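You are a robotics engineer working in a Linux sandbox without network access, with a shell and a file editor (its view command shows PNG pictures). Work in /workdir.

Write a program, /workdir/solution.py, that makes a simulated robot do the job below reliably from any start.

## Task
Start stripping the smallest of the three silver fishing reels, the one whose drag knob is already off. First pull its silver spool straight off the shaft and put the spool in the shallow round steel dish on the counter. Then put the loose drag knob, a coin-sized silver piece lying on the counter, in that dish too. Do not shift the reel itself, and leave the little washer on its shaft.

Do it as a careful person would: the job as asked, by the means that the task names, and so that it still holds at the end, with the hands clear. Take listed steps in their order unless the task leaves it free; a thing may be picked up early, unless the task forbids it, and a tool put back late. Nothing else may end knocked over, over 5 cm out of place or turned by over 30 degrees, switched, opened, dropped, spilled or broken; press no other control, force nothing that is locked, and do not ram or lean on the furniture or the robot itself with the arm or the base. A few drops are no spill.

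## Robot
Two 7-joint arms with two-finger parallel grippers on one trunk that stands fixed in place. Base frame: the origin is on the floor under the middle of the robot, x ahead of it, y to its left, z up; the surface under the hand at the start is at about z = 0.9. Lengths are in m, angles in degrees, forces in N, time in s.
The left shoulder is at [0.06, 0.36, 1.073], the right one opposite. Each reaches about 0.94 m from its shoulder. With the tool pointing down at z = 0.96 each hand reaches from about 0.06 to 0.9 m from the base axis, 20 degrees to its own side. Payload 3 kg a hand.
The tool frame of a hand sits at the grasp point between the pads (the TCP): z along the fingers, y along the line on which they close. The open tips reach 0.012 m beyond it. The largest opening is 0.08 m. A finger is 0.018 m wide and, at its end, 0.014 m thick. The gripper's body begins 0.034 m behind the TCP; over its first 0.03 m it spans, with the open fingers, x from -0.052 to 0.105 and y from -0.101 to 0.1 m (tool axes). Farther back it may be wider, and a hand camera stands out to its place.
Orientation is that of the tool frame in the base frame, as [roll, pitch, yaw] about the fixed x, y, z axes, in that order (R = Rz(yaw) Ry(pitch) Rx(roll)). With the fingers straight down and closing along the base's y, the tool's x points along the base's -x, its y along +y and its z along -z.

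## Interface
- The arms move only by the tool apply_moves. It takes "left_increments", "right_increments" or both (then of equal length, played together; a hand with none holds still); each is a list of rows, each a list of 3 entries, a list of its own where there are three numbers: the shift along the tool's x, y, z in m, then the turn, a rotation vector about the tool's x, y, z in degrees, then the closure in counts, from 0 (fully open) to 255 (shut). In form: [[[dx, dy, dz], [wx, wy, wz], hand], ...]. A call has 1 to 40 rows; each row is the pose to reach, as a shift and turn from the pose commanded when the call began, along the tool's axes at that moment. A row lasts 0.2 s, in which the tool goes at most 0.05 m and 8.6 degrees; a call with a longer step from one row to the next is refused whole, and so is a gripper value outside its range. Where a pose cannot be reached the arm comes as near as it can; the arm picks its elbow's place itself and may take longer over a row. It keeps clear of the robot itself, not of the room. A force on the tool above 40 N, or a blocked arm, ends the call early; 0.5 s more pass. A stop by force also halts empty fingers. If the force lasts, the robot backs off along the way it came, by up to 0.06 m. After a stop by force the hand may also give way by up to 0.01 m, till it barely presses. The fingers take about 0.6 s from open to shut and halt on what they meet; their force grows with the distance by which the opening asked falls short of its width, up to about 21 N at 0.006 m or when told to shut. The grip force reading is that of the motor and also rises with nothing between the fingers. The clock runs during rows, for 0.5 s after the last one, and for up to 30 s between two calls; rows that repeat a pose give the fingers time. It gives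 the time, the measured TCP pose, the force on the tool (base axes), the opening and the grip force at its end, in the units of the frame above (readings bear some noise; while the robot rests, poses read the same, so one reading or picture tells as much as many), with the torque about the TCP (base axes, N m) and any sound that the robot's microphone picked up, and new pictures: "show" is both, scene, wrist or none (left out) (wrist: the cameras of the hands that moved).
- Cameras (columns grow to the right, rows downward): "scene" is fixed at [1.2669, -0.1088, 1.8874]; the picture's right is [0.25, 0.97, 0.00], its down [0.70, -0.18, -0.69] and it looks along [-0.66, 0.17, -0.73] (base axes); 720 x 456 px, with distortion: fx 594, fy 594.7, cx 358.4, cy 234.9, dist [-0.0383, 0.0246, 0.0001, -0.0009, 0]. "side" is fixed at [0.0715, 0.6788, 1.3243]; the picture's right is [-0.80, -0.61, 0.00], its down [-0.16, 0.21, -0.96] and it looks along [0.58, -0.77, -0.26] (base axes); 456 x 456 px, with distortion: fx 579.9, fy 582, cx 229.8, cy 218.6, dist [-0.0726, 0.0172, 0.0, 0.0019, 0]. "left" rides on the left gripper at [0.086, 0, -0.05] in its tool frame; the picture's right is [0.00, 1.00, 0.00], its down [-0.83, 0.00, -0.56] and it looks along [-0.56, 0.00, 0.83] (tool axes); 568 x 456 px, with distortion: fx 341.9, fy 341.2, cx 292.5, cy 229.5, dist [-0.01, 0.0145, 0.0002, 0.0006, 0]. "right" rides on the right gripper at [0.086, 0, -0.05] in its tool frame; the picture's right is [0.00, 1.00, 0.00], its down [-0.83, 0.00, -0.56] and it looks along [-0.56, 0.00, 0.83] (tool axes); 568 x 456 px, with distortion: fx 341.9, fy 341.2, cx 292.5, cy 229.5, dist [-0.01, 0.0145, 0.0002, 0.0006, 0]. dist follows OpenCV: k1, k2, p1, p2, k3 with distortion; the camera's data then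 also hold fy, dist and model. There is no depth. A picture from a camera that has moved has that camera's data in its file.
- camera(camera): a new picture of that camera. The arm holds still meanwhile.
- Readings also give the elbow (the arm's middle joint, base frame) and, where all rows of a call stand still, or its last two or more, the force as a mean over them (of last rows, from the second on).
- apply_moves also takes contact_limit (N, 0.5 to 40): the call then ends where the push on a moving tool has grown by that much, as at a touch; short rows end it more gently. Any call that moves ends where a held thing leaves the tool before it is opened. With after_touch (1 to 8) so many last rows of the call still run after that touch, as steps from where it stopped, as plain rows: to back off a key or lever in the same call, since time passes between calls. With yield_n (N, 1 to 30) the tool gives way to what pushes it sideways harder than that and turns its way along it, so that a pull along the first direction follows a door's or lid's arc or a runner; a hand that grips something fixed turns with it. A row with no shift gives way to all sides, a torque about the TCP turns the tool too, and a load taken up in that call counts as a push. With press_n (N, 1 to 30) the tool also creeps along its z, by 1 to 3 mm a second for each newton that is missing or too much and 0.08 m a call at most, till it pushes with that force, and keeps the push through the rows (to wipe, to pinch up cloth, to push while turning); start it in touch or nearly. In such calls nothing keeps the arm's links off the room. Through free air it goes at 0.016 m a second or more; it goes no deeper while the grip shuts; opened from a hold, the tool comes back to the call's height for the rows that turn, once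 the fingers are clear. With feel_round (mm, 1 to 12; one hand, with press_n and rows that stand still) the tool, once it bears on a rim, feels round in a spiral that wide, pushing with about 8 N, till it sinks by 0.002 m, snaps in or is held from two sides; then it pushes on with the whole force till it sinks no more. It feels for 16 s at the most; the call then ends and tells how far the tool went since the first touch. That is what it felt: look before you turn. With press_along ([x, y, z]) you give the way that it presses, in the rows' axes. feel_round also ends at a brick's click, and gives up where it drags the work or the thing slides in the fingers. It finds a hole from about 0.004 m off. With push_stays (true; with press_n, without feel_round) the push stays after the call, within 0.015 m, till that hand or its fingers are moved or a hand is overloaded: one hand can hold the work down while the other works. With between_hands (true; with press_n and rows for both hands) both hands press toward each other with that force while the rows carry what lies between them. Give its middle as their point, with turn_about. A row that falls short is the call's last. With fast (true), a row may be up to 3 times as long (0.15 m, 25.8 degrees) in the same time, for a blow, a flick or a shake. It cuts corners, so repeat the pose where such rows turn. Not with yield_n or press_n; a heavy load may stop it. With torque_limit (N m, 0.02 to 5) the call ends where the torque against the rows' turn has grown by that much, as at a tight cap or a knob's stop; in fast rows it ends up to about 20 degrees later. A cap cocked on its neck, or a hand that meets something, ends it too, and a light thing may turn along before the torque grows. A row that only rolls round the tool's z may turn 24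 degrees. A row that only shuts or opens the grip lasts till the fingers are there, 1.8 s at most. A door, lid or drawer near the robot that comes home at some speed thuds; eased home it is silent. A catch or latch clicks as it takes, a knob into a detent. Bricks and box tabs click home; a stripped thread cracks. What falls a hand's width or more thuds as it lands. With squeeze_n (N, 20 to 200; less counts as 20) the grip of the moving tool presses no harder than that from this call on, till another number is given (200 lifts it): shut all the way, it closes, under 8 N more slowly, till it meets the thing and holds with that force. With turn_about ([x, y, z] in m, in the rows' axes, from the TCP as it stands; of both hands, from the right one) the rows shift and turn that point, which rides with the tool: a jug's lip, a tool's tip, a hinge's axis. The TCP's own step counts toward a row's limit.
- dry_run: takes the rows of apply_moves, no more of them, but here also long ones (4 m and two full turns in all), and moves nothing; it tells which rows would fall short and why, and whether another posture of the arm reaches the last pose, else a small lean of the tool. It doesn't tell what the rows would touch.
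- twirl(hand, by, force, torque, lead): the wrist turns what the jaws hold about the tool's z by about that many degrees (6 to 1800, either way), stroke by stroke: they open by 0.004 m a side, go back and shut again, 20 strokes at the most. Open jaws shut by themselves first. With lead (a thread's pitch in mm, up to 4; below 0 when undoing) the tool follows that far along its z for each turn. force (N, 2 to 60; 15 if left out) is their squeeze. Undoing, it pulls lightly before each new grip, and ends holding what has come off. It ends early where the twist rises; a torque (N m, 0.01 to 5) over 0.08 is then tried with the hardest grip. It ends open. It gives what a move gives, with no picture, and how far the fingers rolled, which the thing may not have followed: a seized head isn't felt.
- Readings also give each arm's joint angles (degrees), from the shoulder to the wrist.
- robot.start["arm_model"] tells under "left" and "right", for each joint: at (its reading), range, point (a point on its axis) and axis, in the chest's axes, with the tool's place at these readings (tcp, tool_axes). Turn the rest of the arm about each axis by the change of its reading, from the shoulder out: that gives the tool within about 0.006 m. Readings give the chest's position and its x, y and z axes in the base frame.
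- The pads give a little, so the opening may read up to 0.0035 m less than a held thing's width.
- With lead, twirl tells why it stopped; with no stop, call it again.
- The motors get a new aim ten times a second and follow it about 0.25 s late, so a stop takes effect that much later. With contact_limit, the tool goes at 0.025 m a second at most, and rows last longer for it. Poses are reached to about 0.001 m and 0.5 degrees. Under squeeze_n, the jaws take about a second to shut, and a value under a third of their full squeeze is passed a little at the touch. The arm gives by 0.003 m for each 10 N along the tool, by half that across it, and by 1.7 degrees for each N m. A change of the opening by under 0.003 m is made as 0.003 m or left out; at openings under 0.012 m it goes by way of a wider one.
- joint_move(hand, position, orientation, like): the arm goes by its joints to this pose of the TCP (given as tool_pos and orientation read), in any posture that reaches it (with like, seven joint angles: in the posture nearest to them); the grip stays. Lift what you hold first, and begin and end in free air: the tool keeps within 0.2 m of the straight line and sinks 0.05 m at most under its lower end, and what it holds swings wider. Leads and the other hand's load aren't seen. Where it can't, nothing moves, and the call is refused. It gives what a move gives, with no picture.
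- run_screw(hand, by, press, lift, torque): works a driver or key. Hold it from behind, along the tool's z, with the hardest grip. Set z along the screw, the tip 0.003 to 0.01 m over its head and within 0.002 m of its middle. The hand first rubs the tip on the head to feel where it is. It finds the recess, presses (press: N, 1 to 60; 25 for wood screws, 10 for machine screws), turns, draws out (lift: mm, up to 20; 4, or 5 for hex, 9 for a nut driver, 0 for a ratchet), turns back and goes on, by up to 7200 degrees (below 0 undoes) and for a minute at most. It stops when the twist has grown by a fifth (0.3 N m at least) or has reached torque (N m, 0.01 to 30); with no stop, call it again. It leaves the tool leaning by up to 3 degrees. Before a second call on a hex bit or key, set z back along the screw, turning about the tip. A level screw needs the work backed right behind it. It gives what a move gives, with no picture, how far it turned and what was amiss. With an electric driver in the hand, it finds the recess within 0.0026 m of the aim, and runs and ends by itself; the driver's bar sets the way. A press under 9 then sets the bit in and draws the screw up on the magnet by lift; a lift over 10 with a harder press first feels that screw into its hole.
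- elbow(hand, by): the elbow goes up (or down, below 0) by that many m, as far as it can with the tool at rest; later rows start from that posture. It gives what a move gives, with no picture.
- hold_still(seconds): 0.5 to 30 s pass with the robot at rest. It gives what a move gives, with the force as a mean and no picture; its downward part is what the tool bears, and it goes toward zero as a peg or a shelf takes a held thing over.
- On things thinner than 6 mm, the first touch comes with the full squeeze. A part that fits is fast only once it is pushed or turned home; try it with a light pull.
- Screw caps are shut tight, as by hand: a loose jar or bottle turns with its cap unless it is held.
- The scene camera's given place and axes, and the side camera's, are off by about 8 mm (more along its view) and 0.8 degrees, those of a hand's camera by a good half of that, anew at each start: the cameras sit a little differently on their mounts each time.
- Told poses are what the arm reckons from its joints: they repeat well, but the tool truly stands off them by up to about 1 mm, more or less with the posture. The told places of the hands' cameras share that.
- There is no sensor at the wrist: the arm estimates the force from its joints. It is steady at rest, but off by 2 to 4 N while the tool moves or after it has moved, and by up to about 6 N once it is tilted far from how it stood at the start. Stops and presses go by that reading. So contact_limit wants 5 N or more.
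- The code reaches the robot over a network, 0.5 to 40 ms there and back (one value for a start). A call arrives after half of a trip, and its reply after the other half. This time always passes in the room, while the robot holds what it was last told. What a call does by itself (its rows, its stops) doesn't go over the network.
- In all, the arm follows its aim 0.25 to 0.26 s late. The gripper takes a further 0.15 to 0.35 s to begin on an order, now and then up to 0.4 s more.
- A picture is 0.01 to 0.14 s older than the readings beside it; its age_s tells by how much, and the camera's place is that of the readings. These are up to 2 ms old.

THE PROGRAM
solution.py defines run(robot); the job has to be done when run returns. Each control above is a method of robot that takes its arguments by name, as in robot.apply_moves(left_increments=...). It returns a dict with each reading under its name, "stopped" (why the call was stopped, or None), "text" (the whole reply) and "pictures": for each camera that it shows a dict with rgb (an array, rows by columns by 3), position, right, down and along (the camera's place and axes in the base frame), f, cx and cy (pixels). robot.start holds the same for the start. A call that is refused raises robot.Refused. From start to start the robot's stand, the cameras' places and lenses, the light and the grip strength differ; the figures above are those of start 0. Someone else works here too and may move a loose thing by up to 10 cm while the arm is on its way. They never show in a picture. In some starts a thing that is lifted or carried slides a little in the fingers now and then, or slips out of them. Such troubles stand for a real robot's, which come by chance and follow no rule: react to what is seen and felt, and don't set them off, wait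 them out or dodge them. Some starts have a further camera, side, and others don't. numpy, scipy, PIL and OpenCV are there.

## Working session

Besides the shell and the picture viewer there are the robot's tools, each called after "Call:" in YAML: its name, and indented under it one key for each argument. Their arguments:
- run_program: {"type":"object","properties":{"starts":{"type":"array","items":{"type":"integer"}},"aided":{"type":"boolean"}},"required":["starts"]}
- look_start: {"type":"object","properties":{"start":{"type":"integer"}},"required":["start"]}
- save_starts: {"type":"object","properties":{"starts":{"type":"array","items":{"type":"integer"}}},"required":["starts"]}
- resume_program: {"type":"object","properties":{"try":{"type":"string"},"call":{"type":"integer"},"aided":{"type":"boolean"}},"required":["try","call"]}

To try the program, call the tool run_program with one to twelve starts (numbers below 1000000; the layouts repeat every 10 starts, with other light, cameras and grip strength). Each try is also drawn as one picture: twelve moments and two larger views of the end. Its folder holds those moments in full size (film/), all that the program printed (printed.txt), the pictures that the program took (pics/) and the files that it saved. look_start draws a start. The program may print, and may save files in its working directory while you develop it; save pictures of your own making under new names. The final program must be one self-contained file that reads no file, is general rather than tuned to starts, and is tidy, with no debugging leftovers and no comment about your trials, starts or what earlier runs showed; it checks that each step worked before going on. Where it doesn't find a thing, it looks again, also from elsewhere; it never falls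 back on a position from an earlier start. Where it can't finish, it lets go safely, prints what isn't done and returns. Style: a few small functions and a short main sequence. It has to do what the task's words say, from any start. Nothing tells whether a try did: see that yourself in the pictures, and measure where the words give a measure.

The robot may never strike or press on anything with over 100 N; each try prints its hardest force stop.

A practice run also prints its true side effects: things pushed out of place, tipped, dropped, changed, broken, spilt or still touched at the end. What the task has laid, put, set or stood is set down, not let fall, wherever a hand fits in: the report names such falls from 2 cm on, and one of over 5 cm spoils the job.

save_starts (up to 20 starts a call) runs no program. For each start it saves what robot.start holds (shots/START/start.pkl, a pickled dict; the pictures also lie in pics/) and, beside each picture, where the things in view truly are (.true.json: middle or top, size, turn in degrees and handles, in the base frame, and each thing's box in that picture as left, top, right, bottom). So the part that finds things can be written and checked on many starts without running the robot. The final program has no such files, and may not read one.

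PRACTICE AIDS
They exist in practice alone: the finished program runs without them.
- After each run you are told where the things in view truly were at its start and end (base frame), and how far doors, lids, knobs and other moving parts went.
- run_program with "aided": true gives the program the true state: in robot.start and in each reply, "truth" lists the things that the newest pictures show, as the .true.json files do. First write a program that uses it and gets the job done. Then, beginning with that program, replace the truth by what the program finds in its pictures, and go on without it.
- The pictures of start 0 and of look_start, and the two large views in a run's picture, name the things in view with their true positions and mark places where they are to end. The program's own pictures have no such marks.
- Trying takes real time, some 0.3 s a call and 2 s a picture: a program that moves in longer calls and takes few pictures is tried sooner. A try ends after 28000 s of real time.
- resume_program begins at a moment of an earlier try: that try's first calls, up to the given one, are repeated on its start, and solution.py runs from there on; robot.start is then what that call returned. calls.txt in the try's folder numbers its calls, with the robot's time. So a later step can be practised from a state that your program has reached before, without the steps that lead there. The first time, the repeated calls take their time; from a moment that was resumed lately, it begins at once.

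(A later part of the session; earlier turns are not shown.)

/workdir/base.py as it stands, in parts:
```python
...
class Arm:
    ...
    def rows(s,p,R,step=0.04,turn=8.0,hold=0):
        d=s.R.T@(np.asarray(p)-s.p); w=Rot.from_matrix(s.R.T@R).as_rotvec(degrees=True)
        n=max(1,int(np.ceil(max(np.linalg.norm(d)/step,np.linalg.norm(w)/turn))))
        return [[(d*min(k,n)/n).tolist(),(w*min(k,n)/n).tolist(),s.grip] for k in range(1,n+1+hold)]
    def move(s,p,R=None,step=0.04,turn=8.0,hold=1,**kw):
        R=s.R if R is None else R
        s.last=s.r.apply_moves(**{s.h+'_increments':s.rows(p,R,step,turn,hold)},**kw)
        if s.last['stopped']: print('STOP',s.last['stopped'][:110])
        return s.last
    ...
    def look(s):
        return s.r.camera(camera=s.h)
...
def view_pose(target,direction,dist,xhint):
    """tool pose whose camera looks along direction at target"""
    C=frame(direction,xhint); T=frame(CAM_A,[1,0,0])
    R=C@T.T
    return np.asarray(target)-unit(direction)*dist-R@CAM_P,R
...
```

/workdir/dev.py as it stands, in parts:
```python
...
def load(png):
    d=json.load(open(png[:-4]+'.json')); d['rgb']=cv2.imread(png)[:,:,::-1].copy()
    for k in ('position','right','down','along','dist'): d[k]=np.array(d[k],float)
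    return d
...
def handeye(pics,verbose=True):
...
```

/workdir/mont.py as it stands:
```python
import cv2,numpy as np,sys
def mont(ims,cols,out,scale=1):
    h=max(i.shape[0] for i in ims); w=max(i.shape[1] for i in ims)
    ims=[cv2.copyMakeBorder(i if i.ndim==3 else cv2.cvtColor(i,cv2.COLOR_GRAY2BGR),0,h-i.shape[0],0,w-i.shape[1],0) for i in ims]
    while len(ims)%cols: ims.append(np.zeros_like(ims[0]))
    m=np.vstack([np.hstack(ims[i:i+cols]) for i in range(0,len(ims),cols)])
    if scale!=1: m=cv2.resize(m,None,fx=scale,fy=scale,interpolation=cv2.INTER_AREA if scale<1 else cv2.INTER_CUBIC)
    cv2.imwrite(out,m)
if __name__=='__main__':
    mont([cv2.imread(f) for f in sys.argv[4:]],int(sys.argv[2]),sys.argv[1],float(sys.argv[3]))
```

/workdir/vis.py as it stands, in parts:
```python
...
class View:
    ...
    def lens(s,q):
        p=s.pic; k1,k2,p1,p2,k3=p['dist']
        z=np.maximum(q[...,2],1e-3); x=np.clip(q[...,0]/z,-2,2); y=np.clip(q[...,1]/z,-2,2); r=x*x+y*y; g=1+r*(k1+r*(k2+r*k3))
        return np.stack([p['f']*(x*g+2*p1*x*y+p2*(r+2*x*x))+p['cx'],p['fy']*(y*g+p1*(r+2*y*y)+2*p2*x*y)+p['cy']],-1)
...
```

```bash
cd /workdir && python3 - <<'E'
import pickle,cv2,glob,numpy as np
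from mont import mont
from vis import *
np.set_printoptions(precision=1,suppress=True)
ims=[]
for r in sorted(glob.glob('runs/00[78]*')):
    L=pickle.load(open(r+'/log.pkl','rb')); out=[]
    for i,e in enumerate(L):
        if 'held' in e['tag']:
            k='spool' if 'spool' in e['tag'] else 'knob'; v=View(e['pic']); t=e['truth'][k]
            out.append(f"{k[0]}{((np.array(t['centre'])-v.tool)@v.tool_axes*1e3).round().astype(int)}t{t['tilt']}")
            if r[-1] in '257' :
                ims.append(e['pic']['rgb'][250:456,190:400,::-1].copy())
    print(r[5:],' '.join(out))
mont(ims,7,'v/a.png',1.1)
E
grep -n "" runs/008_start5/calls.txt | sed -n 55,70p | cut -c1-220
```

```text
007_start1 s[ 0  0 19]t39 s[-1  0 20]t2 s[-1  0 20]t2 s[-1  0 20]t1 k[-1  1  6]t1 k[-1  1  6]t0 k[0 1 7]t0
007_start2 s[ 1  0 19]t40 s[ 0  0 19]t1 s[-1  0 19]t1 s[ 0  0 19]t1 k[-1 -1  6]t0 k[-16 -25  54]t0 k[-36 -73  11]t0
008_start4 s[ 1 -1 19]t40 s[ 1  0 19]t0 s[ 1  1 19]t0 s[ 0  0 19]t1 k[-1  1  6]t0 k[-1  1  6]t1 k[0 1 7]t0
008_start5 s[ 2  0 19]t40 s[ 2  1 20]t3 s[ 1  1 20]t3 s[ 2  2 20]t4 k[-1  0 45]t0 k[-109 -285   58]t0 k[-106 -284   12]t0
008_start6 s[ 1  0 19]t40 s[ 1  0 19]t0 s[ 0  0 19]t0 s[ 0 -1 19]t0 k[ 0 -1  7]t0 k[-1 -1  6]t1 k[-1 -2  7]t0
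008_start7 s[ 1  0 19]t39 s[ 1  2 20]t5 s[ 1  2 19]t4 s[ 1  2 19]t5 k[1 1 6]t0 k[1 0 7]t0 k[1 1 7]t0
008_start8 s[ 1  1 20]t40 s[ 1  1 19]t0 s[ 2  1 19]t1 s[ 2  1 20]t1 k[1 0 7]t0 k[1 0 6]t0 k[1 0 7]t0
008_start9 s[ 0  0 19]t40 s[-1  0 18]t1 s[-43  31  69]t91 s[-88 172   6]t92 k[0 1 7]t0 k[0 1 7]t0 k[0 1 7]t0
55:55 60.2 s camera
56:56 61.5 s apply_moves
57:57 61.6 s camera
58:58 62.8 s apply_moves
59:59 64.8 s apply_moves
60:60 64.8 s camera
61:61 66.5 s apply_moves
62:62 68.0 s apply_moves
63:63 68.1 s camera
64:64 69.1 s apply_moves
65:65 70.5 s apply_moves
66:66 70.6 s camera
67:67 72.5 s apply_moves
68:68 74.5 s apply_moves
69:69 74.5 s camera
70:70 76.2 s apply_moves
```

View /workdir/v/a.png

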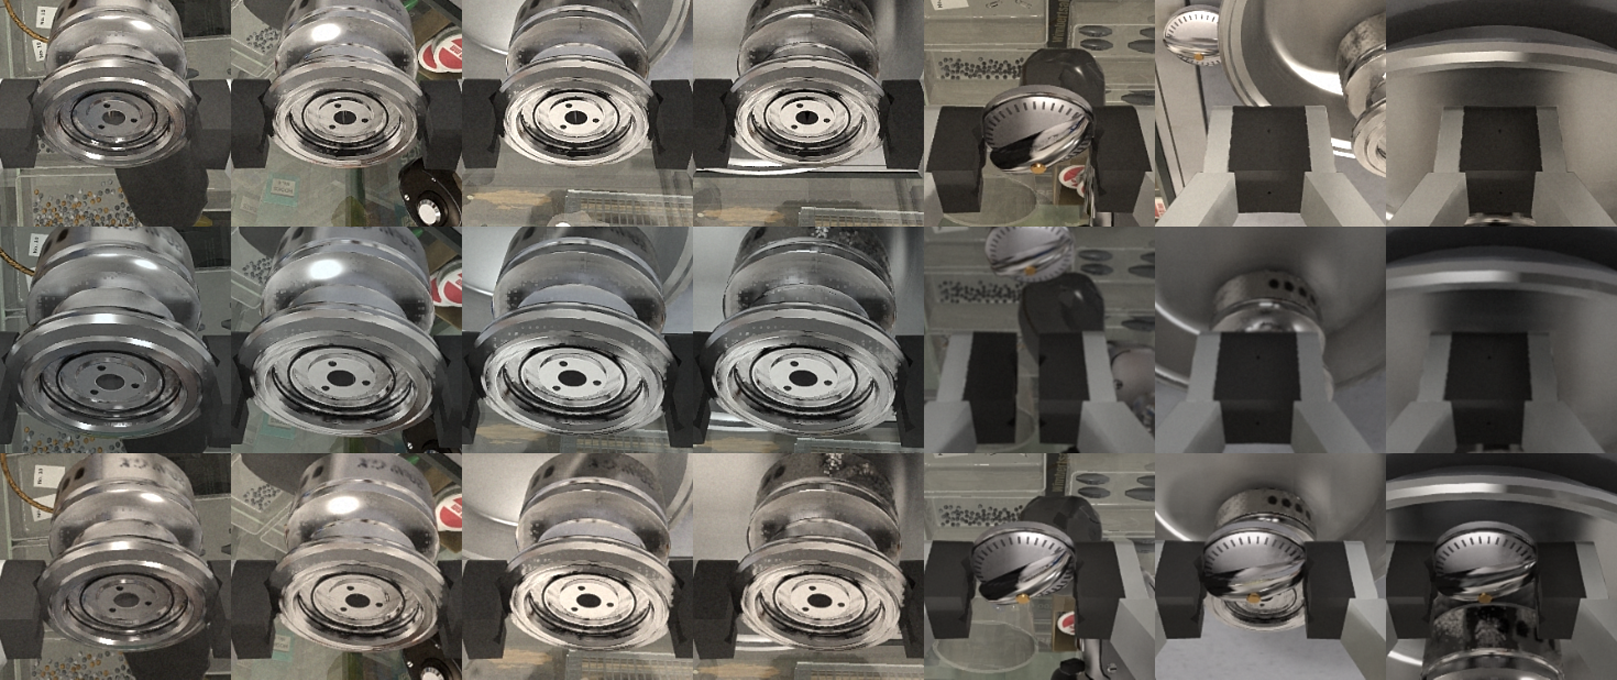

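```bash
cd /workdir && grep -n "dry_run" main_x*.py | head -5; grep -h -i -A3 "dry\|short" runs/00[3-6]*/printed.txt | head -20 | cut -c1-600
mkdir -p src && cat > src/a_views.py <<'E'
"""Pull the spool off the knobless fishing reel, then put spool and drag knob in the steel dish.

Things are found by matching their edges, given as curves in space, to several pictures of the
hand cameras at once. Lengths are in metres unless they are multiplied by MM.
"""
import itertools
from collections import namedtuple

import cv2
import numpy as np
from scipy.spatial.transform import Rotation

MM = 0.001
X, Y, Z = np.eye(3)
COUNTER = 0.9                                     # nominal height of the counter
AREA = np.array([[0.2, -0.56], [0.92, 0.56]])     # what the hands can reach of it
EYE = np.array([0.086, 0.0, -0.05])               # a hand camera's place and axes in the tool frame
EYE_AXES = np.array([[0.0, -0.8266, -0.5628], [1.0, 0.0, 0.0], [0.0, -0.5628, 0.8266]])

Pose = namedtuple("Pose", "at axes")


class GiveUp(Exception):
    """The job cannot be carried on."""


# ---------------------------------------------------------------- geometry

def unit(v):
    return np.asarray(v, float) / np.linalg.norm(v, axis=-1, keepdims=True)


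def frame(z, towards):
    """Axes with the given z, and x as near to `towards` as can be."""
    y = unit(np.cross(z, towards))
    return np.column_stack([np.cross(y, unit(z)), y, unit(z)])


def turn(axis, degrees):
    return Rotation.from_rotvec(np.multiply.outer(degrees, axis), degrees=True).as_matrix()


def grid(*ranges):
    return np.stack(np.meshgrid(*ranges, indexing="ij"), -1).reshape(-1, len(ranges))


def placed(points, pose):
    return points @ pose.axes.T + pose.at


def climb(score, start, span, rounds, steps=5, shrink=0.6):
    """Maximise a score over ever finer grids."""
    best, span = np.array(start, float), np.array(span, float)
    offsets = grid(*[np.linspace(-1, 1, steps) if s else [0.0] for s in span])
    for i in range(rounds):
        trials = best + offsets * span * shrink ** i
        scores = score(trials)
        best = trials[scores.argmax()]
    return best, scores.max()


# ---------------------------------------------------------------- pictures

def finger_boxes(gap):
    """Opposite corners of boxes round both fingers, in the tool frame."""
    parts = np.array([[[-9, 0, -9], [9, 14, 12]], [[-11, 0, -22], [11, 21, -9]], [[-11, 0, -34], [11, 26, -22]]]) * MM
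    one = parts + Y * gap / 2
    return np.concatenate([one, one * [1, -1, 1]])


def sample(image, pixels):
    flat = pixels.reshape(-1, 2).astype(np.float32)
    padded = np.pad(flat, ((0, -len(flat) % 1024), (0, 0))).reshape(-1, 1024, 2)
    values = cv2.remap(image, padded, None, cv2.INTER_LINEAR).reshape(-1, *image.shape[2:])
    return values[:len(flat)].reshape(pixels.shape[:-1] + image.shape[2:])


class View:
    """An undistorted hand camera picture. `mount` is the camera's shift and roll on its mount."""

    def __init__(self, picture, tool, gap, mount):
        self.tool = tool
        self.origin = placed(EYE + EYE_AXES @ mount[:3], tool)
        self.axes = tool.axes @ EYE_AXES @ turn(Z, mount[3])
        self.lens = np.array([[picture["f"], 0, picture["cx"]], [0, picture["fy"], picture["cy"]], [0, 0, 1]])
        self.size = picture["rgb"].shape[1::-1]
        maps = cv2.initUndistortRectifyMap(self.lens, np.array(picture["dist"]), None, self.lens, self.size, cv2.CV_32F)
        self.rgb = cv2.remap(picture["rgb"], *maps, cv2.INTER_CUBIC, borderMode=cv2.BORDER_REPLICATE)
        self.light = np.log(cv2.cvtColor(self.rgb, cv2.COLOR_RGB2GRAY).astype(np.float32) + 20)
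        clear = np.ones(self.light.shape, np.uint8)
        for box in finger_boxes(gap):
            outline = cv2.convexHull(self.project(placed(grid(*box.T), tool)).round().astype(np.int32))
            cv2.fillConvexPoly(clear, outline, 0)
        self.clear = cv2.erode(clear, np.ones((7, 7), np.uint8), borderValue=0).astype(np.float32)
        self.fields = {}

    def project(self, points):
        q = (points - self.origin) @ (self.axes @ self.lens.T)
        return q[..., :2] / np.maximum(q[..., 2:], MM)

    def heading(self, points, tangents):
        """Pixels of points on a curve, and the curve's direction there as a unit complex number."""
        matrix = (self.axes @ self.lens.T).astype(np.float32)
        q, d = (points - self.origin.astype(np.float32)) @ matrix, tangents @ matrix
        pixels = q[..., :2] / np.maximum(q[..., 2:], MM)
        along = d[..., :2] - pixels * d[..., 2:]
        along = along[..., 0] + 1j * along[..., 1]
        return pixels, along / (abs(along) + 1e-6)

    def slope(self, blur):
        smooth = cv2.GaussianBlur(self.light, (0, 0), blur)
        return np.dstack([cv2.Sobel(smooth, -1, 1, 0), cv2.Sobel(smooth, -1, 0, 1)]) / 8

    def edges(self, spread):
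        """Per pixel: the edge's direction as a double angle, smeared by `spread`, and whether it is in sight."""
        if spread not in self.fields:
            gx, gy = self.slope(0.7).transpose(2, 0, 1)
            field = np.dstack([gy * gy - gx * gx, -2 * gx * gy]) / (gx * gx + gy * gy + 0.04 ** 2)[..., None]
            if spread:
                field = cv2.GaussianBlur(field, (0, 0), spread)
            self.fields[spread] = np.dstack([field * self.clear[..., None], self.clear])
        return self.fields[spread]

    def plan(self, image, corner, cell, shape):
        """An image of this camera as it would lie on a level plane: rows along x, columns along y."""
        matrix = self.lens @ self.axes.T @ np.column_stack([Y * cell, X * cell, corner - self.origin])
        return cv2.warpPerspective(image, matrix, shape[::-1], flags=cv2.INTER_LINEAR | cv2.WARP_INVERSE_MAP)


def find_mount(picture, tool, gap):
    """How the camera sits on its mount, from where the edges of the dark finger pads appear."""
    view = View(picture, tool, gap, np.zeros(4))
    ends = np.array([[[8.8, 9.0, 11], [8.8, 9.0, -4]], [[8, 8.4, -4.2], [-8, 8.4, -4.2]]]) * MM + Y * gap / 2
    ends = np.concatenate([ends, ends[:, ::-1] * [1, -1, 1]])
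    points = placed(np.vstack([np.linspace(a, b, 13)[2:-2] for a, b in ends]), tool)
    along = view.heading(points, np.repeat(ends[:, 1] - ends[:, 0], 9, 0) @ tool.axes.T)[1]
    seen = (points - view.origin) @ view.axes

    def contrast(blur):
        slope = view.slope(blur)

        def score(mounts):
            q = (seen - mounts[:, None, :3]) @ turn(Z, mounts[:, 3]) @ view.lens.T
            g = sample(slope, q[..., :2] / q[..., 2:])
            rise = g[..., 0] * along.imag - g[..., 1] * along.real
            return (np.sign(rise) * np.sqrt(abs(rise))).mean(1)
        return score

    rough, _ = climb(contrast(2.0), np.zeros(4), [15 * MM, 15 * MM, 24 * MM, 0], rounds=1, steps=35)
    return climb(contrast(1.0), rough, [MM, MM, MM, 0.9], rounds=8)
E
cat > ld.py <<'E'
import pickle,glob,time,sys,os,json
for _f in sorted(glob.glob('/workdir/src/[a-c]_*.py')): exec(open(_f).read())
from mont import mont
np.set_printoptions(precision=2,suppress=True,linewidth=170)
def tool_of(p):
    R=Rotation.from_matrix(np.column_stack([p['right'],p['down'],p['along']])).as_matrix()@EYE_AXES.T
    return Pose(np.array(p['position'])-R@EYE,R)
def load_run(r):
    L=pickle.load(open(r+'/log.pkl','rb')); M={}
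    for e in L:
        t=tool_of(e['pic'])
        if e['hand'] not in M: M[e['hand']]=find_mount(e['pic'],t,e['gap'])[0]
        e['view']=View(e['pic'],t,e['gap'],M[e['hand']])
    return L
def pick(L,*tags,hand=None): return [e['view'] for e in L if e['tag'] in tags and hand in (None,e['hand'])]
E
cat > u1.py <<'E'
from ld import *
import vis
for s in range(20):
    d=pickle.load(open(f'shots/{s}/start.pkl','rb')); o=[]
    for h in ('left','right'):
        p=d['pictures'][h]; t=tool_of(p); m,sc=find_mount(p,t,d[h+'_finger_gap'])
        R=Rotation.from_euler('xyz',d[h+'_orientation'],degrees=True).as_matrix()
        o.append(f"{(m*[1e3,1e3,1e3,1]).round(1)} {sc:.2f} b{((t.at-d[h+'_tool_pos'])*1e3).round(1)} {np.degrees(Rotation.from_matrix(R.T@t.axes).magnitude()):.2f}")
    print(s,*o)
print(p.keys())
E
python3 u1.py
```

```text
0 [ 1.7  1.9  5.4 -0.1] 0.55 b[ 0.3 -0.2 -0.2] 0.14 [ 1.7  3.5 -0.5 -0.2] 0.52 b[-0.2  1.2  0.4] 0.13
1 [ 2.  -5.2 -2.4  0.4] 0.50 b[-0.5  0.  -0. ] 0.11 [3.5 2.1 3.8 0.2] 0.52 b[ 1.  -0.3  0.7] 0.14
2 [-0.5  2.6 -7.7 -0.3] 0.55 b[-0.5  0.5 -0.4] 0.12 [-0.   0.1  7.2  0.2] 0.53 b[-1.  -1.4  0.4] 0.12
3 [ 2.5 -3.9 -2.8  0.4] 0.51 b[-0.8  0.1 -0.3] 0.07 [ 0.9  0.  -1.9  0.2] 0.51 b[ 0.6 -1.1  0.7] 0.06
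4 [-1.3 -2.6 15.1 -0.3] 0.36 b[-1.  -0.4 -0.3] 0.16 [ 1.9 -3.9  8.9 -0.1] 0.46 b[ 0.9 -0.3  0.7] 0.17
5 [-0.2  1.6 11.9 -1. ] 0.54 b[-0.3  0.2  0.2] 0.11 [ 2.   1.8 11.6 -0.1] 0.49 b[-1.1 -1.1  0.3] 0.08
6 [-0.4 -0.3  7.5 -0.1] 0.52 b[-0.1  0.2 -0.3] 0.03 [ 2.1  0.1  0.1 -0. ] 0.51 b[-1.1 -0.7  0.3] 0.05
7 [-3.2 -2.2  0.6  0. ] 0.53 b[-0.4 -0.4 -0.4] 0.08 [3.5 2.7 0.9 0. ] 0.53 b[0.6 0.5 0.6] 0.07
8 [-1.6 -1.1  3.5 -0.3] 0.54 b[-0.2 -0.  -0.3] 0.18 [ 3.5 -1.3  1.7  0.2] 0.47 b[-0.3  1.2  0.2] 0.16
9 [-0.9 -2.4  4.   0.1] 0.51 b[-0.6 -0.4 -0.2] 0.11 [-6.9 -9.6 -2.2 -1. ] 0.53 b[ 0.7 -0.  -0. ] 0.09
10 [-1.7 -1.5  1.3 -0.1] 0.50 b[ 0.1 -0.1  0.2] 0.07 [-4.   0.5  0.3 -0.3] 0.48 b[-0.7  1.2  0.2] 0.11
11 [-1.7  4.6 -9.6  0.4] 0.53 b[ 0.5  0.3 -0.1] 0.09 [ 1.1  2.4 -7.9  0.3] 0.51 b[-1.4 -0.   0.7] 0.11
12 [2.4 1.6 4.  0.6] 0.48 b[ 0.  -0.6 -0.3] 0.05 [ 0.9  5.2 -0.8 -0.7] 0.50 b[1.2 0.6 0.8] 0.08
13 [-2.8  0.8  0.8  0.2] 0.54 b[-0.5 -0.8 -0.2] 0.15 [1.3 4.9 3.4 0.1] 0.49 b[0.5 0.6 0.6] 0.10
14 [-0.6 -0.6  4.2 -0.5] 0.49 b[ 0.1 -0.3 -0.1] 0.06 [ 0.4 -4.9  4.8 -0.4] 0.52 b[1.  0.1 0.7] 0.12
15 [ 2.9 -1.2 -1.2  0.2] 0.53 b[-0.4 -0.1 -0.2] 0.03 [ 1.8  3.3 10.4  0.1] 0.51 b[ 0.4 -0.8  0.5] 0.06
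16 [ 3.4 -1.1  4.2 -0.2] 0.54 b[-0.4  0.2 -0.3] 0.04 [-3.9  1.  -9.8 -0.2] 0.47 b[-0.5 -1.4  0.7] 0.08
17 [-6.7  1.9  1.8 -0. ] 0.51 b[-0.3 -0.3 -0.1] 0.12 [1.3 1.8 3.6 0.3] 0.49 b[0.9 0.3 0.6] 0.09
18 [ 7.9 -7.9 -9.5  0.7] 0.52 b[ 5.3  0.1 -7.9] 0.08 [-1.2 -1.3  7.3  0. ] 0.52 b[-0.8  1.4  0.5] 0.08
19 [ 3.3  1.8 -2.3 -0.1] 0.49 b[-0.5  0.4 -0.1] 0.06 [5.5 1.  4.1 0.3] 0.51 b[-0.6 -1.5  0.8] 0.06
dict_keys(['position', 'right', 'down', 'along', 'f', 'cx', 'cy', 'fy', 'dist', 'model', 'age_s', 'rgb'])
```

```bash
cd /workdir && cat > u2.py <<'E'
from ld import *
ims=[]
for s in (4,18,9,5):
    d=pickle.load(open(f'shots/{s}/start.pkl','rb'))
    for h in ('left',):
        p=d['pictures'][h]; t=tool_of(p); m,sc=find_mount(p,t,d[h+'_finger_gap'])
        am=d['arm_model'][h]
        print(s,d[h+'_tool_pos'],d[h+'_orientation'],p['position'],np.array(am['tcp'])+d['chest position'],d[h+'_contact_force'],d[h+'_joint angles'],d[h+'_finger_gap'],p['age_s'])
        v=View(p,t,d[h+'_finger_gap'],m); im=v.rgb[:,:,::-1].copy(); im[v.clear==0,1]//=2
        gap=d[h+'_finger_gap']
        ends = np.array([[[8.8, 9.0, 11], [8.8, 9.0, -4]], [[8, 8.4, -4.2], [-8, 8.4, -4.2]]]) * MM + Y * gap / 2
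        ends = np.concatenate([ends, ends[:, ::-1] * [1, -1, 1]])
        for a,b in ends:
            for q in v.project(placed(np.linspace(a,b,9),t)): cv2.circle(im,tuple(q.round().astype(int)),1,(0,255,0),-1)
        ims.append(im[250:])
mont(ims,2,'v/a.png',1.4)
E
python3 u2.py
```

```text
4 [0.5572, 0.2562, 1.2393] [180.0, 0.0, 180.0] [0.47 0.26 1.29] [0.56 0.26 1.24] [0.0, 0.0, 0.0] [5.7, -9.4, 5.5, 104.5, 0.9, 84.9, 11.1] 0.0801 0.066
18 [0.6183, 0.3168, 1.2007] [180.0, 0.0, -180.0] [0.54 0.32 1.24] [0.62 0.32 1.2 ] [0.0, 0.0, 0.0] [5.0, -0.6, -0.5, 100.1, 0.0, 80.5, 4.4] 0.08 0.018
9 [0.6171, 0.2785, 1.2739] [180.0, 0.0, -180.0] [0.53 0.28 1.32] [0.62 0.28 1.27] [0.0, 0.0, 0.0] [3.6, 2.1, 4.8, 86.0, -0.2, 91.9, 8.5] 0.08 0.034
5 [0.5173, 0.2744, 1.1917] [-180.0, 0.1, -180.0] [0.43 0.27 1.24] [0.52 0.27 1.19] [0.0, 0.0, 0.0] [5.8, -17.5, 4.1, 119.6, 1.2, 77.7, 9.5] 0.0799 0.03
```

View /workdir/v/a.png

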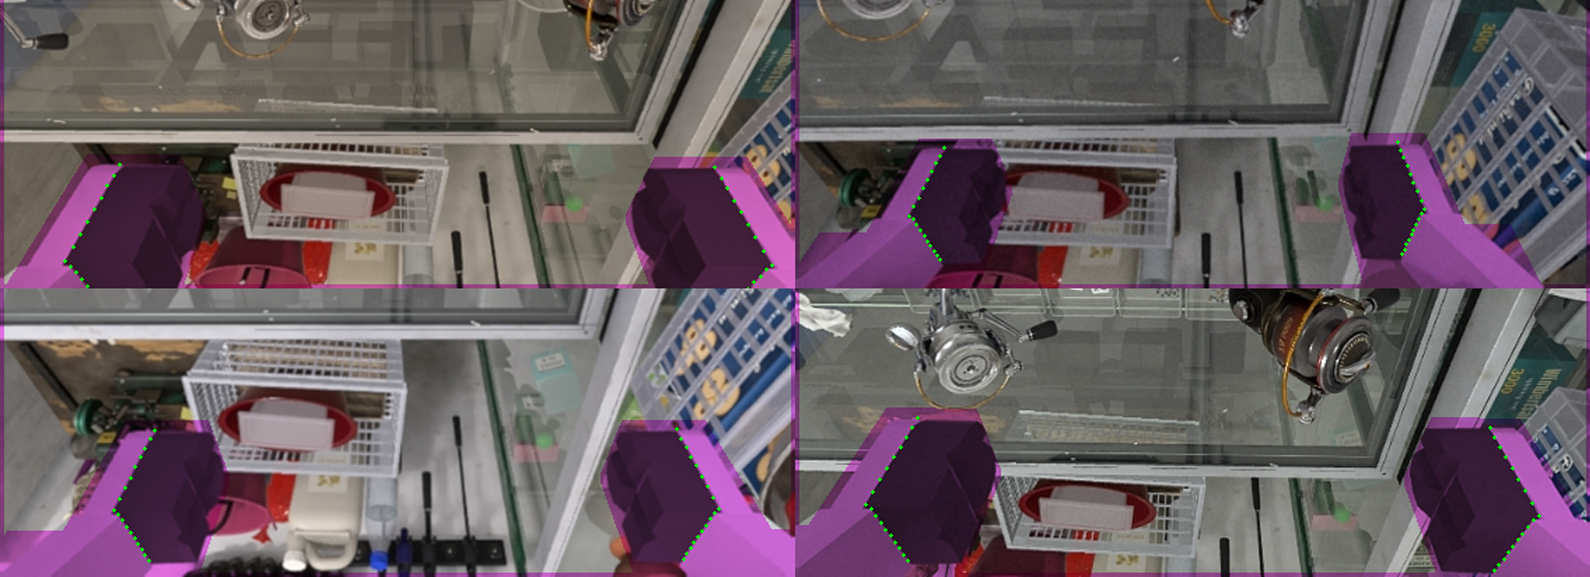

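```bash
cd /workdir && cat > u3.py <<'E'
from ld import *
CELL=2*MM
def sweep(views,levels,win=7):
    shape=tuple(((AREA[1]-AREA[0])/CELL).astype(int)); best=np.zeros(shape,np.float32); top=np.zeros(shape,np.float32); vol=[]
    det=[]
    for v in views:
        d=cv2.GaussianBlur(v.light,(0,0),0.9)-cv2.GaussianBlur(v.light,(0,0),3.5)
        d=d/np.sqrt(cv2.GaussianBlur(d*d,(0,0),4)+0.03**2)
        det.append(np.dstack([d*v.clear,v.clear]))
    for h in levels:
        s=q=n=0
        for v,d in zip(views,det):
            w=v.plan(d,np.r_[AREA[0],h],CELL,shape); s=s+w[...,0]; q=q+w[...,0]**2; n=n+w[...,1]
        sc=cv2.GaussianBlur((s*s-q)/np.maximum(n*(n-1),12),(0,0),2.0)
        vol.append(sc)
    return np.array(vol)
if __name__=='__main__':
    ims=[]
    for r in sys.argv[1:]:
        L=load_run(r); V=pick(L,'start','survey'); t=time.time()
        levels=np.arange(0.66,1.05,0.004); vol=sweep(V,levels); print(time.time()-t)
        b=vol.max(0); h=levels[vol.argmax(0)]
        col=cv2.applyColorMap(np.clip((h-0.88)/0.15*255,0,255).astype(np.uint8),cv2.COLORMAP_JET)
        ims.append((col*np.clip(b/0.4,0,1)[...,None]).astype(np.uint8))
        up=levels>0.904; b=vol[up].max(0); h=levels[up][vol[up].argmax(0)]
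        col=cv2.applyColorMap(np.clip((h-0.88)/0.15*255,0,255).astype(np.uint8),cv2.COLORMAP_JET)
        ims.append((col*(b>0.2)[...,None]).astype(np.uint8))
    mont(ims,2,'v/a.png',1.5)
E
python3 u3.py runs/008_start5 runs/008_start6
```

```text
1.6742322444915771
1.5197739601135254
```

View /workdir/v/a.png

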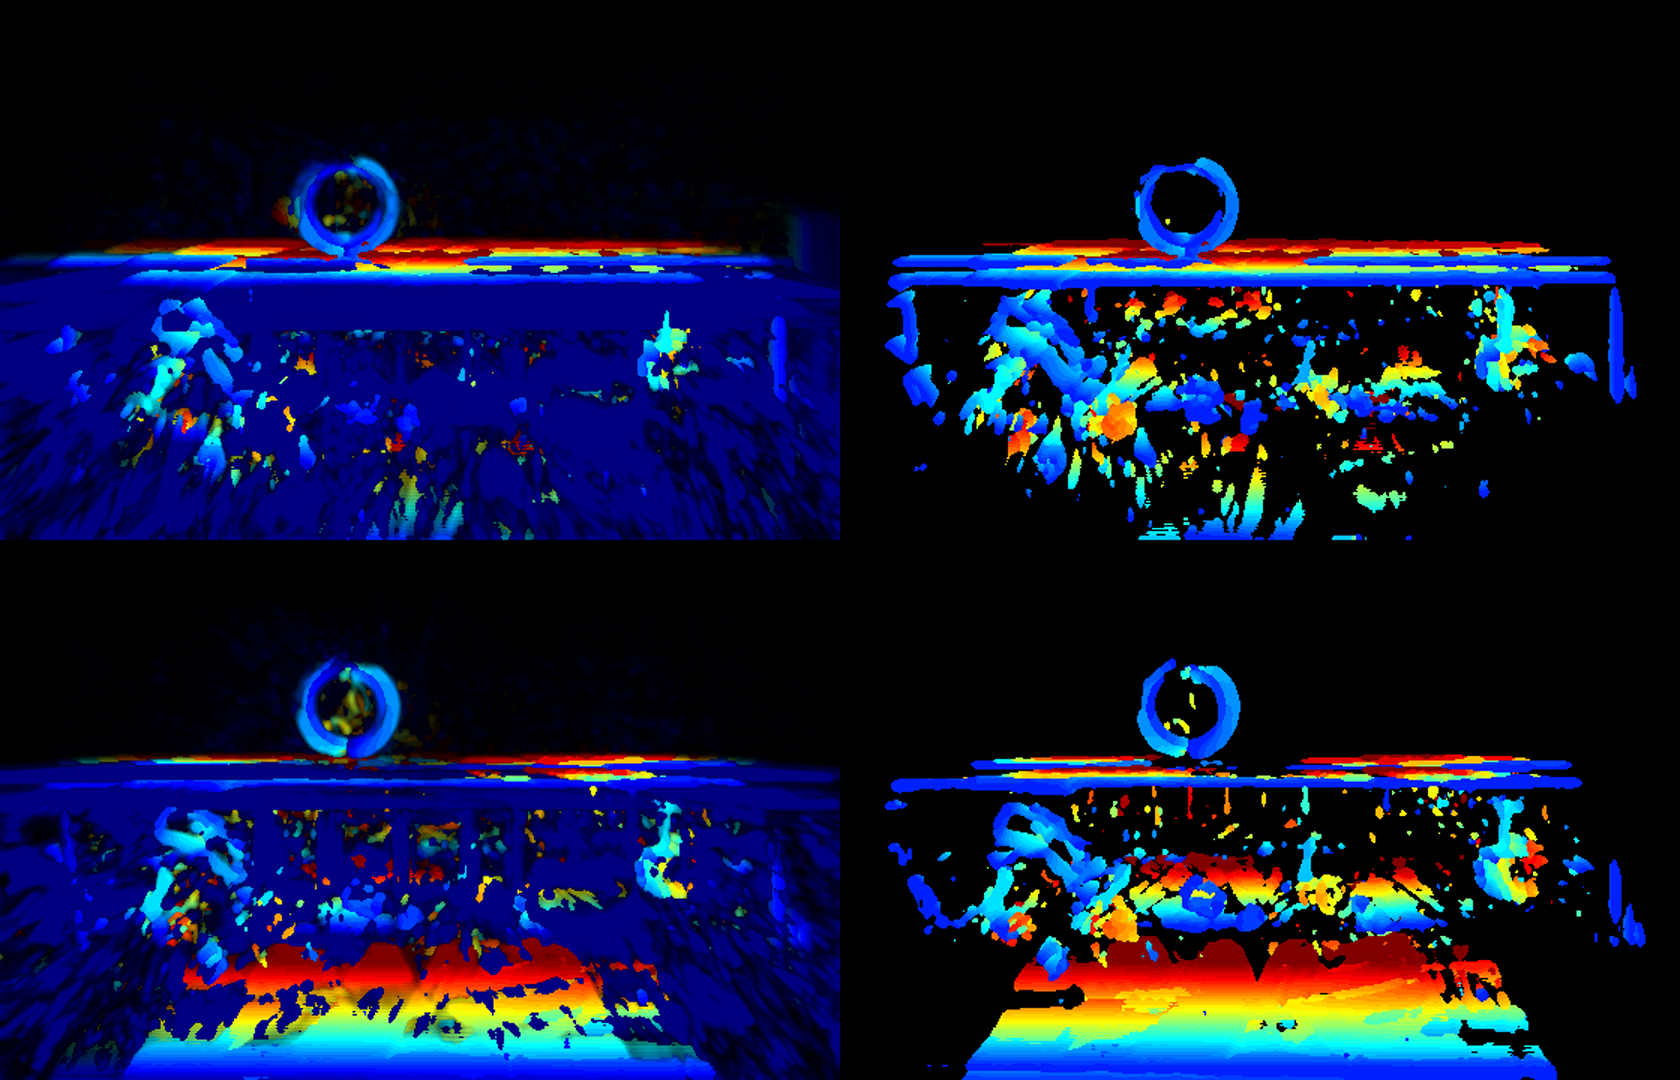

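```bash
cd /workdir && cat > main_x6.py <<'E'
LOG=[]
def both(L,Q,pl,pr):
    a=L.rows(*pl,hold=0); b=Q.rows(*pr,hold=0); n=max(len(a),len(b))+1
    a+=[a[-1]]*(n-len(a)); b+=[b[-1]]*(n-len(b))
    L.last=Q.last=L.r.apply_moves(left_increments=a,right_increments=b)
def see(arm,tag):
    r=arm.look(); LOG.append(dict(tag=tag,hand=arm.h,pic=r['pictures'][arm.h],gap=arm.last[arm.h+'_finger_gap'],p=arm.p,R=arm.R,all=r.get('truth'),keys=list(r)))
def run(robot):
    L=Arm(robot,'left'); Q=Arm(robot,'right')
    for a in (L,Q): LOG.append(dict(tag='start',hand=a.h,pic=robot.start['pictures'][a.h],gap=robot.start[a.h+'_finger_gap'],p=a.p,R=a.R,all=robot.start.get('truth')))
    def vp(x,y):
        p,R=view_pose([x,y,1.27],[0.12,0,-1],0,[-1,0,0]); return p,R
    for x,y in [(0.62,0.36),(0.70,0.31),(0.52,0.28),(0.62,0.23),(0.72,0.18),(0.46,0.16),(0.58,0.11),(0.68,0.07),(0.50,0.03)]:
        both(L,Q,vp(x,y),vp(x,y-0.38)); see(L,'survey'); see(Q,'survey')
    D=Rot.from_euler('xyz',[180,0,180],degrees=True).as_matrix()
    for tgt,yaw in (([0.6,0.1,0.95],0),([0.95,0,0.92],0),([0.6,0.1,0.95],170)):
        R=Rot.from_euler('z',yaw,degrees=True).as_matrix()@D
        d=robot.dry_run(left_increments=[[(L.R.T@(np.array(tgt)-L.p)).tolist(),Rot.from_matrix(L.R.T@R).as_rotvec(degrees=True).tolist(),0]])
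        print({k:v for k,v in d.items() if k not in ('truth',)})
    L.move([0.6,0.25,1.15],Rot.from_euler('z',70,degrees=True).as_matrix()@D); see(L,'turned')
    Q.move([0.6,-0.25,1.15],Rot.from_euler('z',70,degrees=True).as_matrix()@D); see(Q,'turned')
    print(LOG[-1]['keys'])
    pickle.dump(LOG,open('log.pkl','wb'))
E
cat base.py main_x6.py > solution.py
```

```text
(no output)
```

Call:
run_program:
  starts: [18,10]

```text
start 18: the program ran to its end; ended at 20 s after 34 calls; force stops 0; side effects: none; picture: runs/009_start18/film.png
truly, at the start (base frame, m): small silver reel middle [0.694, 0.064, 0.938], turned -103.0 degrees; small silver reel spool middle [0.722, 0.08, 0.962], turned -103.0 degrees; parts dish middle [0.473, -0.1, 0.911], turned -90.0 degrees; small silver reel drag knob middle [0.757, -0.015, 0.906], turned -90.0 degrees; bronze reel drag knob middle [0.678, 0.377, 1.002], turned -93.0 degrees; bronze reel bail middle [0.701, 0.348, 1.0], turned to -0.0 degrees (shut 0.0, open 118.0); bronze reel spool middle [0.682, 0.359, 0.98], turned -93.0 degrees; bronze reel rotor middle [0.686, 0.344, 0.96], turned to -0.0 degrees (shut 0.0, open 360.0); bronze reel middle [0.648, 0.332, 0.949], turned -93.0 degrees; bronze reel crank middle [0.688, 0.366, 0.917], turned to -0.0 degrees (shut 0.0, open 360.0); large silver reel bail middle [0.748, -0.34, 0.996], turned to -0.0 degrees (shut 0.0, open 118.0); bronze reel grip middle [0.691, 0.421, 0.917], turned to 0.0 degrees (shut 0.0, open 360.0); large silver reel drag knob middle [0.777, -0.316, 1.005], turned -115.0 degrees; large silver reel spool middle [0.775, -0.335, 0.982], turned -115.0 degrees; large silver reel rotor middle [0.773, -0.352, 0.962],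 turned to 0.0 degrees (shut 0.0, open 360.0); medium silver reel drag knob middle [0.773, -0.181, 0.99], turned -129.0 degrees
truly, at the end (base frame, m): small silver reel middle [0.694, 0.064, 0.938], turned -103.0 degrees; small silver reel spool middle [0.722, 0.08, 0.962], turned -103.0 degrees; parts dish middle [0.473, -0.1, 0.911], turned -90.0 degrees; small silver reel drag knob middle [0.757, -0.015, 0.906], turned -90.0 degrees; bronze reel bail middle [0.701, 0.348, 1.0], turned to -0.0 degrees (shut 0.0, open 118.0); bronze reel drag knob middle [0.678, 0.377, 1.002], turned -93.0 degrees; bronze reel spool middle [0.682, 0.359, 0.98], turned -93.0 degrees; bronze reel rotor middle [0.686, 0.344, 0.96], turned to -0.0 degrees (shut 0.0, open 360.0); large silver reel bail middle [0.748, -0.34, 0.996], turned to -0.0 degrees (shut 0.0, open 118.0); large silver reel drag knob middle [0.777, -0.316, 1.005], turned -115.0 degrees; bronze reel middle [0.648, 0.332, 0.949], turned -93.0 degrees; medium silver reel drag knob middle [0.773, -0.181, 0.99], turned -129.0 degrees; bronze reel anti-reverse switch middle [0.714, 0.327, 0.944], turned to -22.0 degrees (shut -22.0, open 22.0); crumpled tissue middle [0.665, -0.273, 0.912], its own corners [[0.686, -0.202, 0.911], [0.731, -0.221, 0.914], [0.639, -0.339, 0.9], [0.619, -0.344, 0.91]], 20% lying open; medium silver reel spool middle [0.766, -0.196, 0.97], turned -129.0 degrees; large silver reel spool middle [0.775, -0.335, 0.982], turned -115.0 degrees
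truly, parts that move: bronze reel bail turns from 0 (shut) to 118 (open) degrees: -0 at the start, -0 to -0 on the way, -0 at the end; bronze reel rotor turns from 0 (shut) to 360 (open) degrees: -0 at the start, -0 to -0 on the way, -0 at the end; bronze reel crank turns from 0 (shut) to 360 (open) degrees: -0 at the start, -0 to -0 on the way, -0 at the end; large silver reel bail turns from 0 (shut) to 118 (open) degrees: -0 at the start, -0 to -0 on the way, -0 at the end; bronze reel grip turns from 0 (shut) to 360 (open) degrees: 0 at the start, 0 to 0 on the way, 0 at the end; large silver reel rotor turns from 0 (shut) to 360 (open) degrees: 0 at the start, 0 to 0 on the way, 0 at the end; medium silver reel bail turns from 0 (shut) to 118 (open) degrees: -0 at the start, -0 to -0 on the way, -0 at the end; medium silver reel rotor turns from 0 (shut) to 360 (open) degrees: -0 at the start, -0 to -0 on the way, -0 at the end
{'stopped': None, 'text': 'every row is in reach', 'every row is in reach': '', 'pictures': {}}
{'stopped': None, 'text': 'left hand would fall short: row 1 (row 1: the arm is stretched; short by 0.341 m and 19.0 degrees; no clear posture reaches the last pose from here)', 'left hand would fall short': 'row 1 (row 1: the arm is stretched; short by 0.341 m and 19.0 degrees; no clear posture reaches the last pose from here)', 'pictures': {}}
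{'stopped': None, 'text': 'left hand would fall short: row 1 (row 1: joint 7 at its end (1 is at the shoulder); short by 0.052 m and 36.0 degrees; another posture of the arm reaches the last pose)', 'left hand would fall short': 'row 1 (row 1: joint 7 at its end (1 is at the shoulder); short by 0.052 m and 36.0 degrees; another posture of the arm reaches the last pose)', 'pictures': {}}
['stopped', 'text', 'taken', 'pictures']

start 10: the program ran to its end; ended at 21 s after 34 calls; force stops 0; side effects: none; picture: runs/009_start10/film.png
truly, at the start (base frame, m): small silver reel middle [0.644, 0.064, 0.938], turned -103.0 degrees; small silver reel spool middle [0.672, 0.08, 0.962], turned -103.0 degrees; parts dish middle [0.423, -0.1, 0.911], turned -90.0 degrees; small silver reel drag knob middle [0.707, -0.015, 0.906], turned -90.0 degrees; bronze reel bail middle [0.651, 0.348, 1.0], turned to -0.0 degrees (shut 0.0, open 118.0); bronze reel drag knob middle [0.628, 0.377, 1.002], turned -93.0 degrees; bronze reel spool middle [0.632, 0.359, 0.98], turned -93.0 degrees; large silver reel bail middle [0.698, -0.34, 0.996], turned to -0.0 degrees (shut 0.0, open 118.0); bronze reel rotor middle [0.636, 0.344, 0.96], turned to -0.0 degrees (shut 0.0, open 360.0); medium silver reel drag knob middle [0.723, -0.181, 0.99], turned -129.0 degrees; large silver reel drag knob middle [0.727, -0.316, 1.005], turned -115.0 degrees; medium silver reel spool middle [0.716, -0.196, 0.97], turned -129.0 degrees; medium silver reel bail middle [0.738, -0.208, 0.979], turned to -0.0 degrees (shut 0.0, open 118.0); large silver reel spool middle [0.725, -0.335, 0.982], turned -115.0 degrees; bronze reel anti-reverse switch middle [0.664, 0.327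, 0.944], turned to -22.0 degrees (shut -22.0, open 22.0); medium silver reel rotor middle [0.711, -0.209, 0.953], turned to -0.0 degrees (shut 0.0, open 360.0)
truly, at the end (base frame, m): small silver reel middle [0.644, 0.064, 0.938], turned -103.0 degrees; small silver reel spool middle [0.672, 0.08, 0.962], turned -103.0 degrees; parts dish middle [0.423, -0.1, 0.911], turned -90.0 degrees; small silver reel drag knob middle [0.707, -0.015, 0.906], turned -90.0 degrees; bronze reel bail middle [0.651, 0.348, 1.0], turned to -0.0 degrees (shut 0.0, open 118.0); bronze reel drag knob middle [0.628, 0.377, 1.002], turned -93.0 degrees; bronze reel spool middle [0.632, 0.359, 0.98], turned -93.0 degrees; large silver reel bail middle [0.698, -0.34, 0.996], turned to -0.0 degrees (shut 0.0, open 118.0); large silver reel drag knob middle [0.727, -0.316, 1.005], turned -115.0 degrees; medium silver reel drag knob middle [0.723, -0.181, 0.99], turned -129.0 degrees; bronze reel rotor middle [0.636, 0.344, 0.96], turned to -0.0 degrees (shut 0.0, open 360.0); medium silver reel spool middle [0.716, -0.196, 0.97], turned -129.0 degrees; large silver reel spool middle [0.725, -0.335, 0.982], turned -115.0 degrees; medium silver reel bail middle [0.738, -0.208, 0.979], turned to -0.0 degrees (shut 0.0, open 118.0); bronze reel anti-reverse switch middle [0.664, 0.327, 0.944], turned to -22.0 degrees (shut -22.0, open 22.0); medium silver reel rotor middle [0.711, -0.209, 0.953], turned to -0.0 degrees (shut 0.0, open 360.0)
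truly, parts that move: bronze reel bail turns from 0 (shut) to 118 (open) degrees: -0 at the start, -0 to -0 on the way, -0 at the end; large silver reel bail turns from 0 (shut) to 118 (open) degrees: -0 at the start, -0 to -0 on the way, -0 at the end; bronze reel rotor turns from 0 (shut) to 360 (open) degrees: -0 at the start, -0 to -0 on the way, -0 at the end; medium silver reel bail turns from 0 (shut) to 118 (open) degrees: -0 at the start, -0 to -0 on the way, -0 at the end; bronze reel anti-reverse switch turns from -22 (shut) to 22 (open) degrees: -22 at the start, -22 to -22 on the way, -22 at the end; medium silver reel rotor turns from 0 (shut) to 360 (open) degrees: -0 at the start, -0 to -0 on the way, -0 at the end; bronze reel crank turns from 0 (shut) to 360 (open) degrees: -0 at the start, -0 to -0 on the way, -0 at the end; bronze reel grip turns from 0 (shut) to 360 (open) degrees: 0 at the start, 0 to 0 on the way, 0 at the end
{'stopped': None, 'text': 'every row is in reach', 'every row is in reach': '', 'pictures': {}}
{'stopped': None, 'text': 'left hand would fall short: row 1 (row 1: the arm is stretched; short by 0.342 m and 19.0 degrees; no clear posture reaches the last pose from here)', 'left hand would fall short': 'row 1 (row 1: the arm is stretched; short by 0.342 m and 19.0 degrees; no clear posture reaches the last pose from here)', 'pictures': {}}
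{'stopped': None, 'text': 'left hand would fall short: row 1 (row 1: joint 7 at its end (1 is at the shoulder); short by 0.052 m and 36.0 degrees; another posture of the arm reaches the last pose)', 'left hand would fall short': 'row 1 (row 1: joint 7 at its end (1 is at the shoulder); short by 0.052 m and 36.0 degrees; another posture of the arm reaches the last pose)', 'pictures': {}}
['stopped', 'text', 'taken', 'pictures']
```

```bash
cd /workdir && cat > u4.py <<'E'
from ld import *
for r in ('runs/009_start18','runs/009_start10'):
    L=pickle.load(open(r+'/log.pkl','rb'))
    for h in ('left','right'):
        E=[e for e in L if e['hand']==h]
        print(r[-7:],h)
        for e in E[:2]+E[5:6]+E[-2:]:
            t=tool_of(e['pic']); print('  ',e['tag'],'base',((t.at-e['p'])*1e3).round(1),'tool',((t.at-e['p'])@e['R']*1e3).round(1),'rot',Rotation.from_matrix(e['R'].T@t.axes).as_rotvec(degrees=True).round(2),(find_mount(e['pic'],t,e['gap'])[0]*[1e3,1e3,1e3,1]).round(1))
E
python3 u4.py; python3 - <<'E'
from dev import *
import sys
sys.argv=['']
for r in ('runs/009_start18',):
    L=pickle.load(open(r+'/log.pkl','rb'))
    for h in ('left','right'):
        P=[{k:(np.array(v) if isinstance(v,list) else v) for k,v in e['pic'].items()} for e in L if e['hand']==h]
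        handeye([P[i] for i in (0,1,4,6,7,9,10)])
E
```

```text
start18 left
   start base [ 5.3  0.1 -7.9] tool [-5.3  0.1  7.9] rot [-0.08  0.   -0.02] [ 7.9 -7.9 -9.5  0.7]
   survey base [ 1.4  0.3 -9.6] tool [-5.7  0.3  7.9] rot [-0.07  0.06 -0.12] [ 7.8 -7.9 -9.5  0.7]
   survey base [ 1.3  0.2 -9.8] tool [-5.6  0.2  8.1] rot [-0.05  0.08 -0.12] [ 7.8 -7.9 -9.5  0.7]
   survey base [ 1.4  0.2 -9.5] tool [-5.6  0.2  7.8] rot [-0.07  0.07 -0.08] [ 7.8 -7.9 -9.5  0.7]
   turned base [ 2.1  4.3 -8.2] tool [-4.8 -0.5  8.1] rot [ 0.02 -0.03 -0.06] [ 7.8 -7.9 -9.5  0.7]
start18 right
   start base [-0.8  1.4  0.5] tool [ 0.8  1.4 -0.5] rot [-0.08  0.01 -0.03] [-1.2 -1.3  7.3  0. ]
   survey base [-0.5  1.3  0.9] tool [ 0.8  1.3 -0.7] rot [-0.    0.01 -0.12] [-1.2 -1.3  7.3  0. ]
   survey base [-0.6  1.4  0.7] tool [ 0.8  1.4 -0.4] rot [-0.04  0.02 -0.1 ] [-1.2 -1.2  7.3  0. ]
   survey base [-0.4  1.1  0.9] tool [ 0.7  1.1 -0.6] rot [-0.05  0.05 -0.05] [-1.2 -1.3  7.3  0. ]
   turned base [-0.8  0.9  0.6] tool [-0.6  1.1 -0.6] rot [-0.01  0.01 -0.08] [-1.2 -1.2  7.3  0.1]
start10 left
   start base [ 0.1 -0.1  0.2] tool [-0.1 -0.1 -0.2] rot [ 0.04  0.02 -0.05] [-1.7 -1.5  1.3 -0.1]
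   survey base [ 0.8 -0.1 -0.3] tool [-0.9 -0.1 -0.1] rot [ 0.03  0.06 -0.04] [-1.7 -1.5  1.3 -0.1]
   survey base [ 0.3 -0.2  0. ] tool [-0.3 -0.2 -0.2] rot [ 0.04  0.04 -0.01] [-1.7 -1.5  1.3 -0.1]
   survey base [ 0.2 -0.  -0.1] tool [-0.3 -0.  -0. ] rot [ 0.05  0.14 -0.03] [-1.6 -1.6  1.3 -0.1]
   turned base [ 0.2 -0.5 -0. ] tool [ 0.4 -0.4  0. ] rot [-0.09  0.08  0.02] [-1.6 -1.6  1.3 -0.1]
start10 right
   start base [-0.7  1.2  0.2] tool [ 0.7  1.2 -0.2] rot [ 0.03  0.1  -0.01] [-4.   0.5  0.3 -0.3]
   survey base [-0.2  1.   0.6] tool [ 0.4  1.  -0.5] rot [-0.01  0.16  0.01] [-4.   0.5  0.3 -0.3]
   survey base [-0.2  1.   0.8] tool [ 0.5  1.  -0.6] rot [-0.    0.07  0.02] [-4.   0.5  0.3 -0.3]
   survey base [-0.4  1.  -0.1] tool [0.3 1.  0.2] rot [ 0.02  0.1  -0.02] [-4.   0.4  0.3 -0.3]
   turned base [-0.2  0.8  0.3] tool [-0.6  0.5 -0.3] rot [-0.06  0.11 -0.03] [-3.9  0.5  0.3 -0.2]
n 2434 inl 1155 med 1.6828236604180993 t mm [  6.96  -5.35 -21.43] rot deg [0.84 0.21 0.44]
n 3922 inl 2131 med 0.4990075506830185 t mm [-1.83 -0.62  6.4 ] rot deg [ 0.15  0.38 -0.22]
```

```bash
cd /workdir && python3 - <<'E'
s=open('ld.py').read()
s=s.replace("""        t=tool_of(e['pic'])
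""","""        if 'p' in e: t=Pose(e['p'],e['R'])
        else:
            d=pickle.load(open('shots/%s/start.pkl'%r.split('start')[1],'rb')); h=e['hand']
            t=tool_of(e['pic']); t=Pose(t.at-tool_of(d['pictures'][h]).at+d[h+'_tool_pos'],t.axes)
""")
open('ld.py','w').write(s)
E
python3 u3.py runs/009_start18 runs/009_start10; python3 - <<'E'
from ld import *
L=load_run('runs/009_start10')
mont([v.rgb[:,:,::-1] for v in pick(L,'survey')],6,'v/b.png',0.5)
E
```

```text
4.020323038101196
4.139482736587524
```

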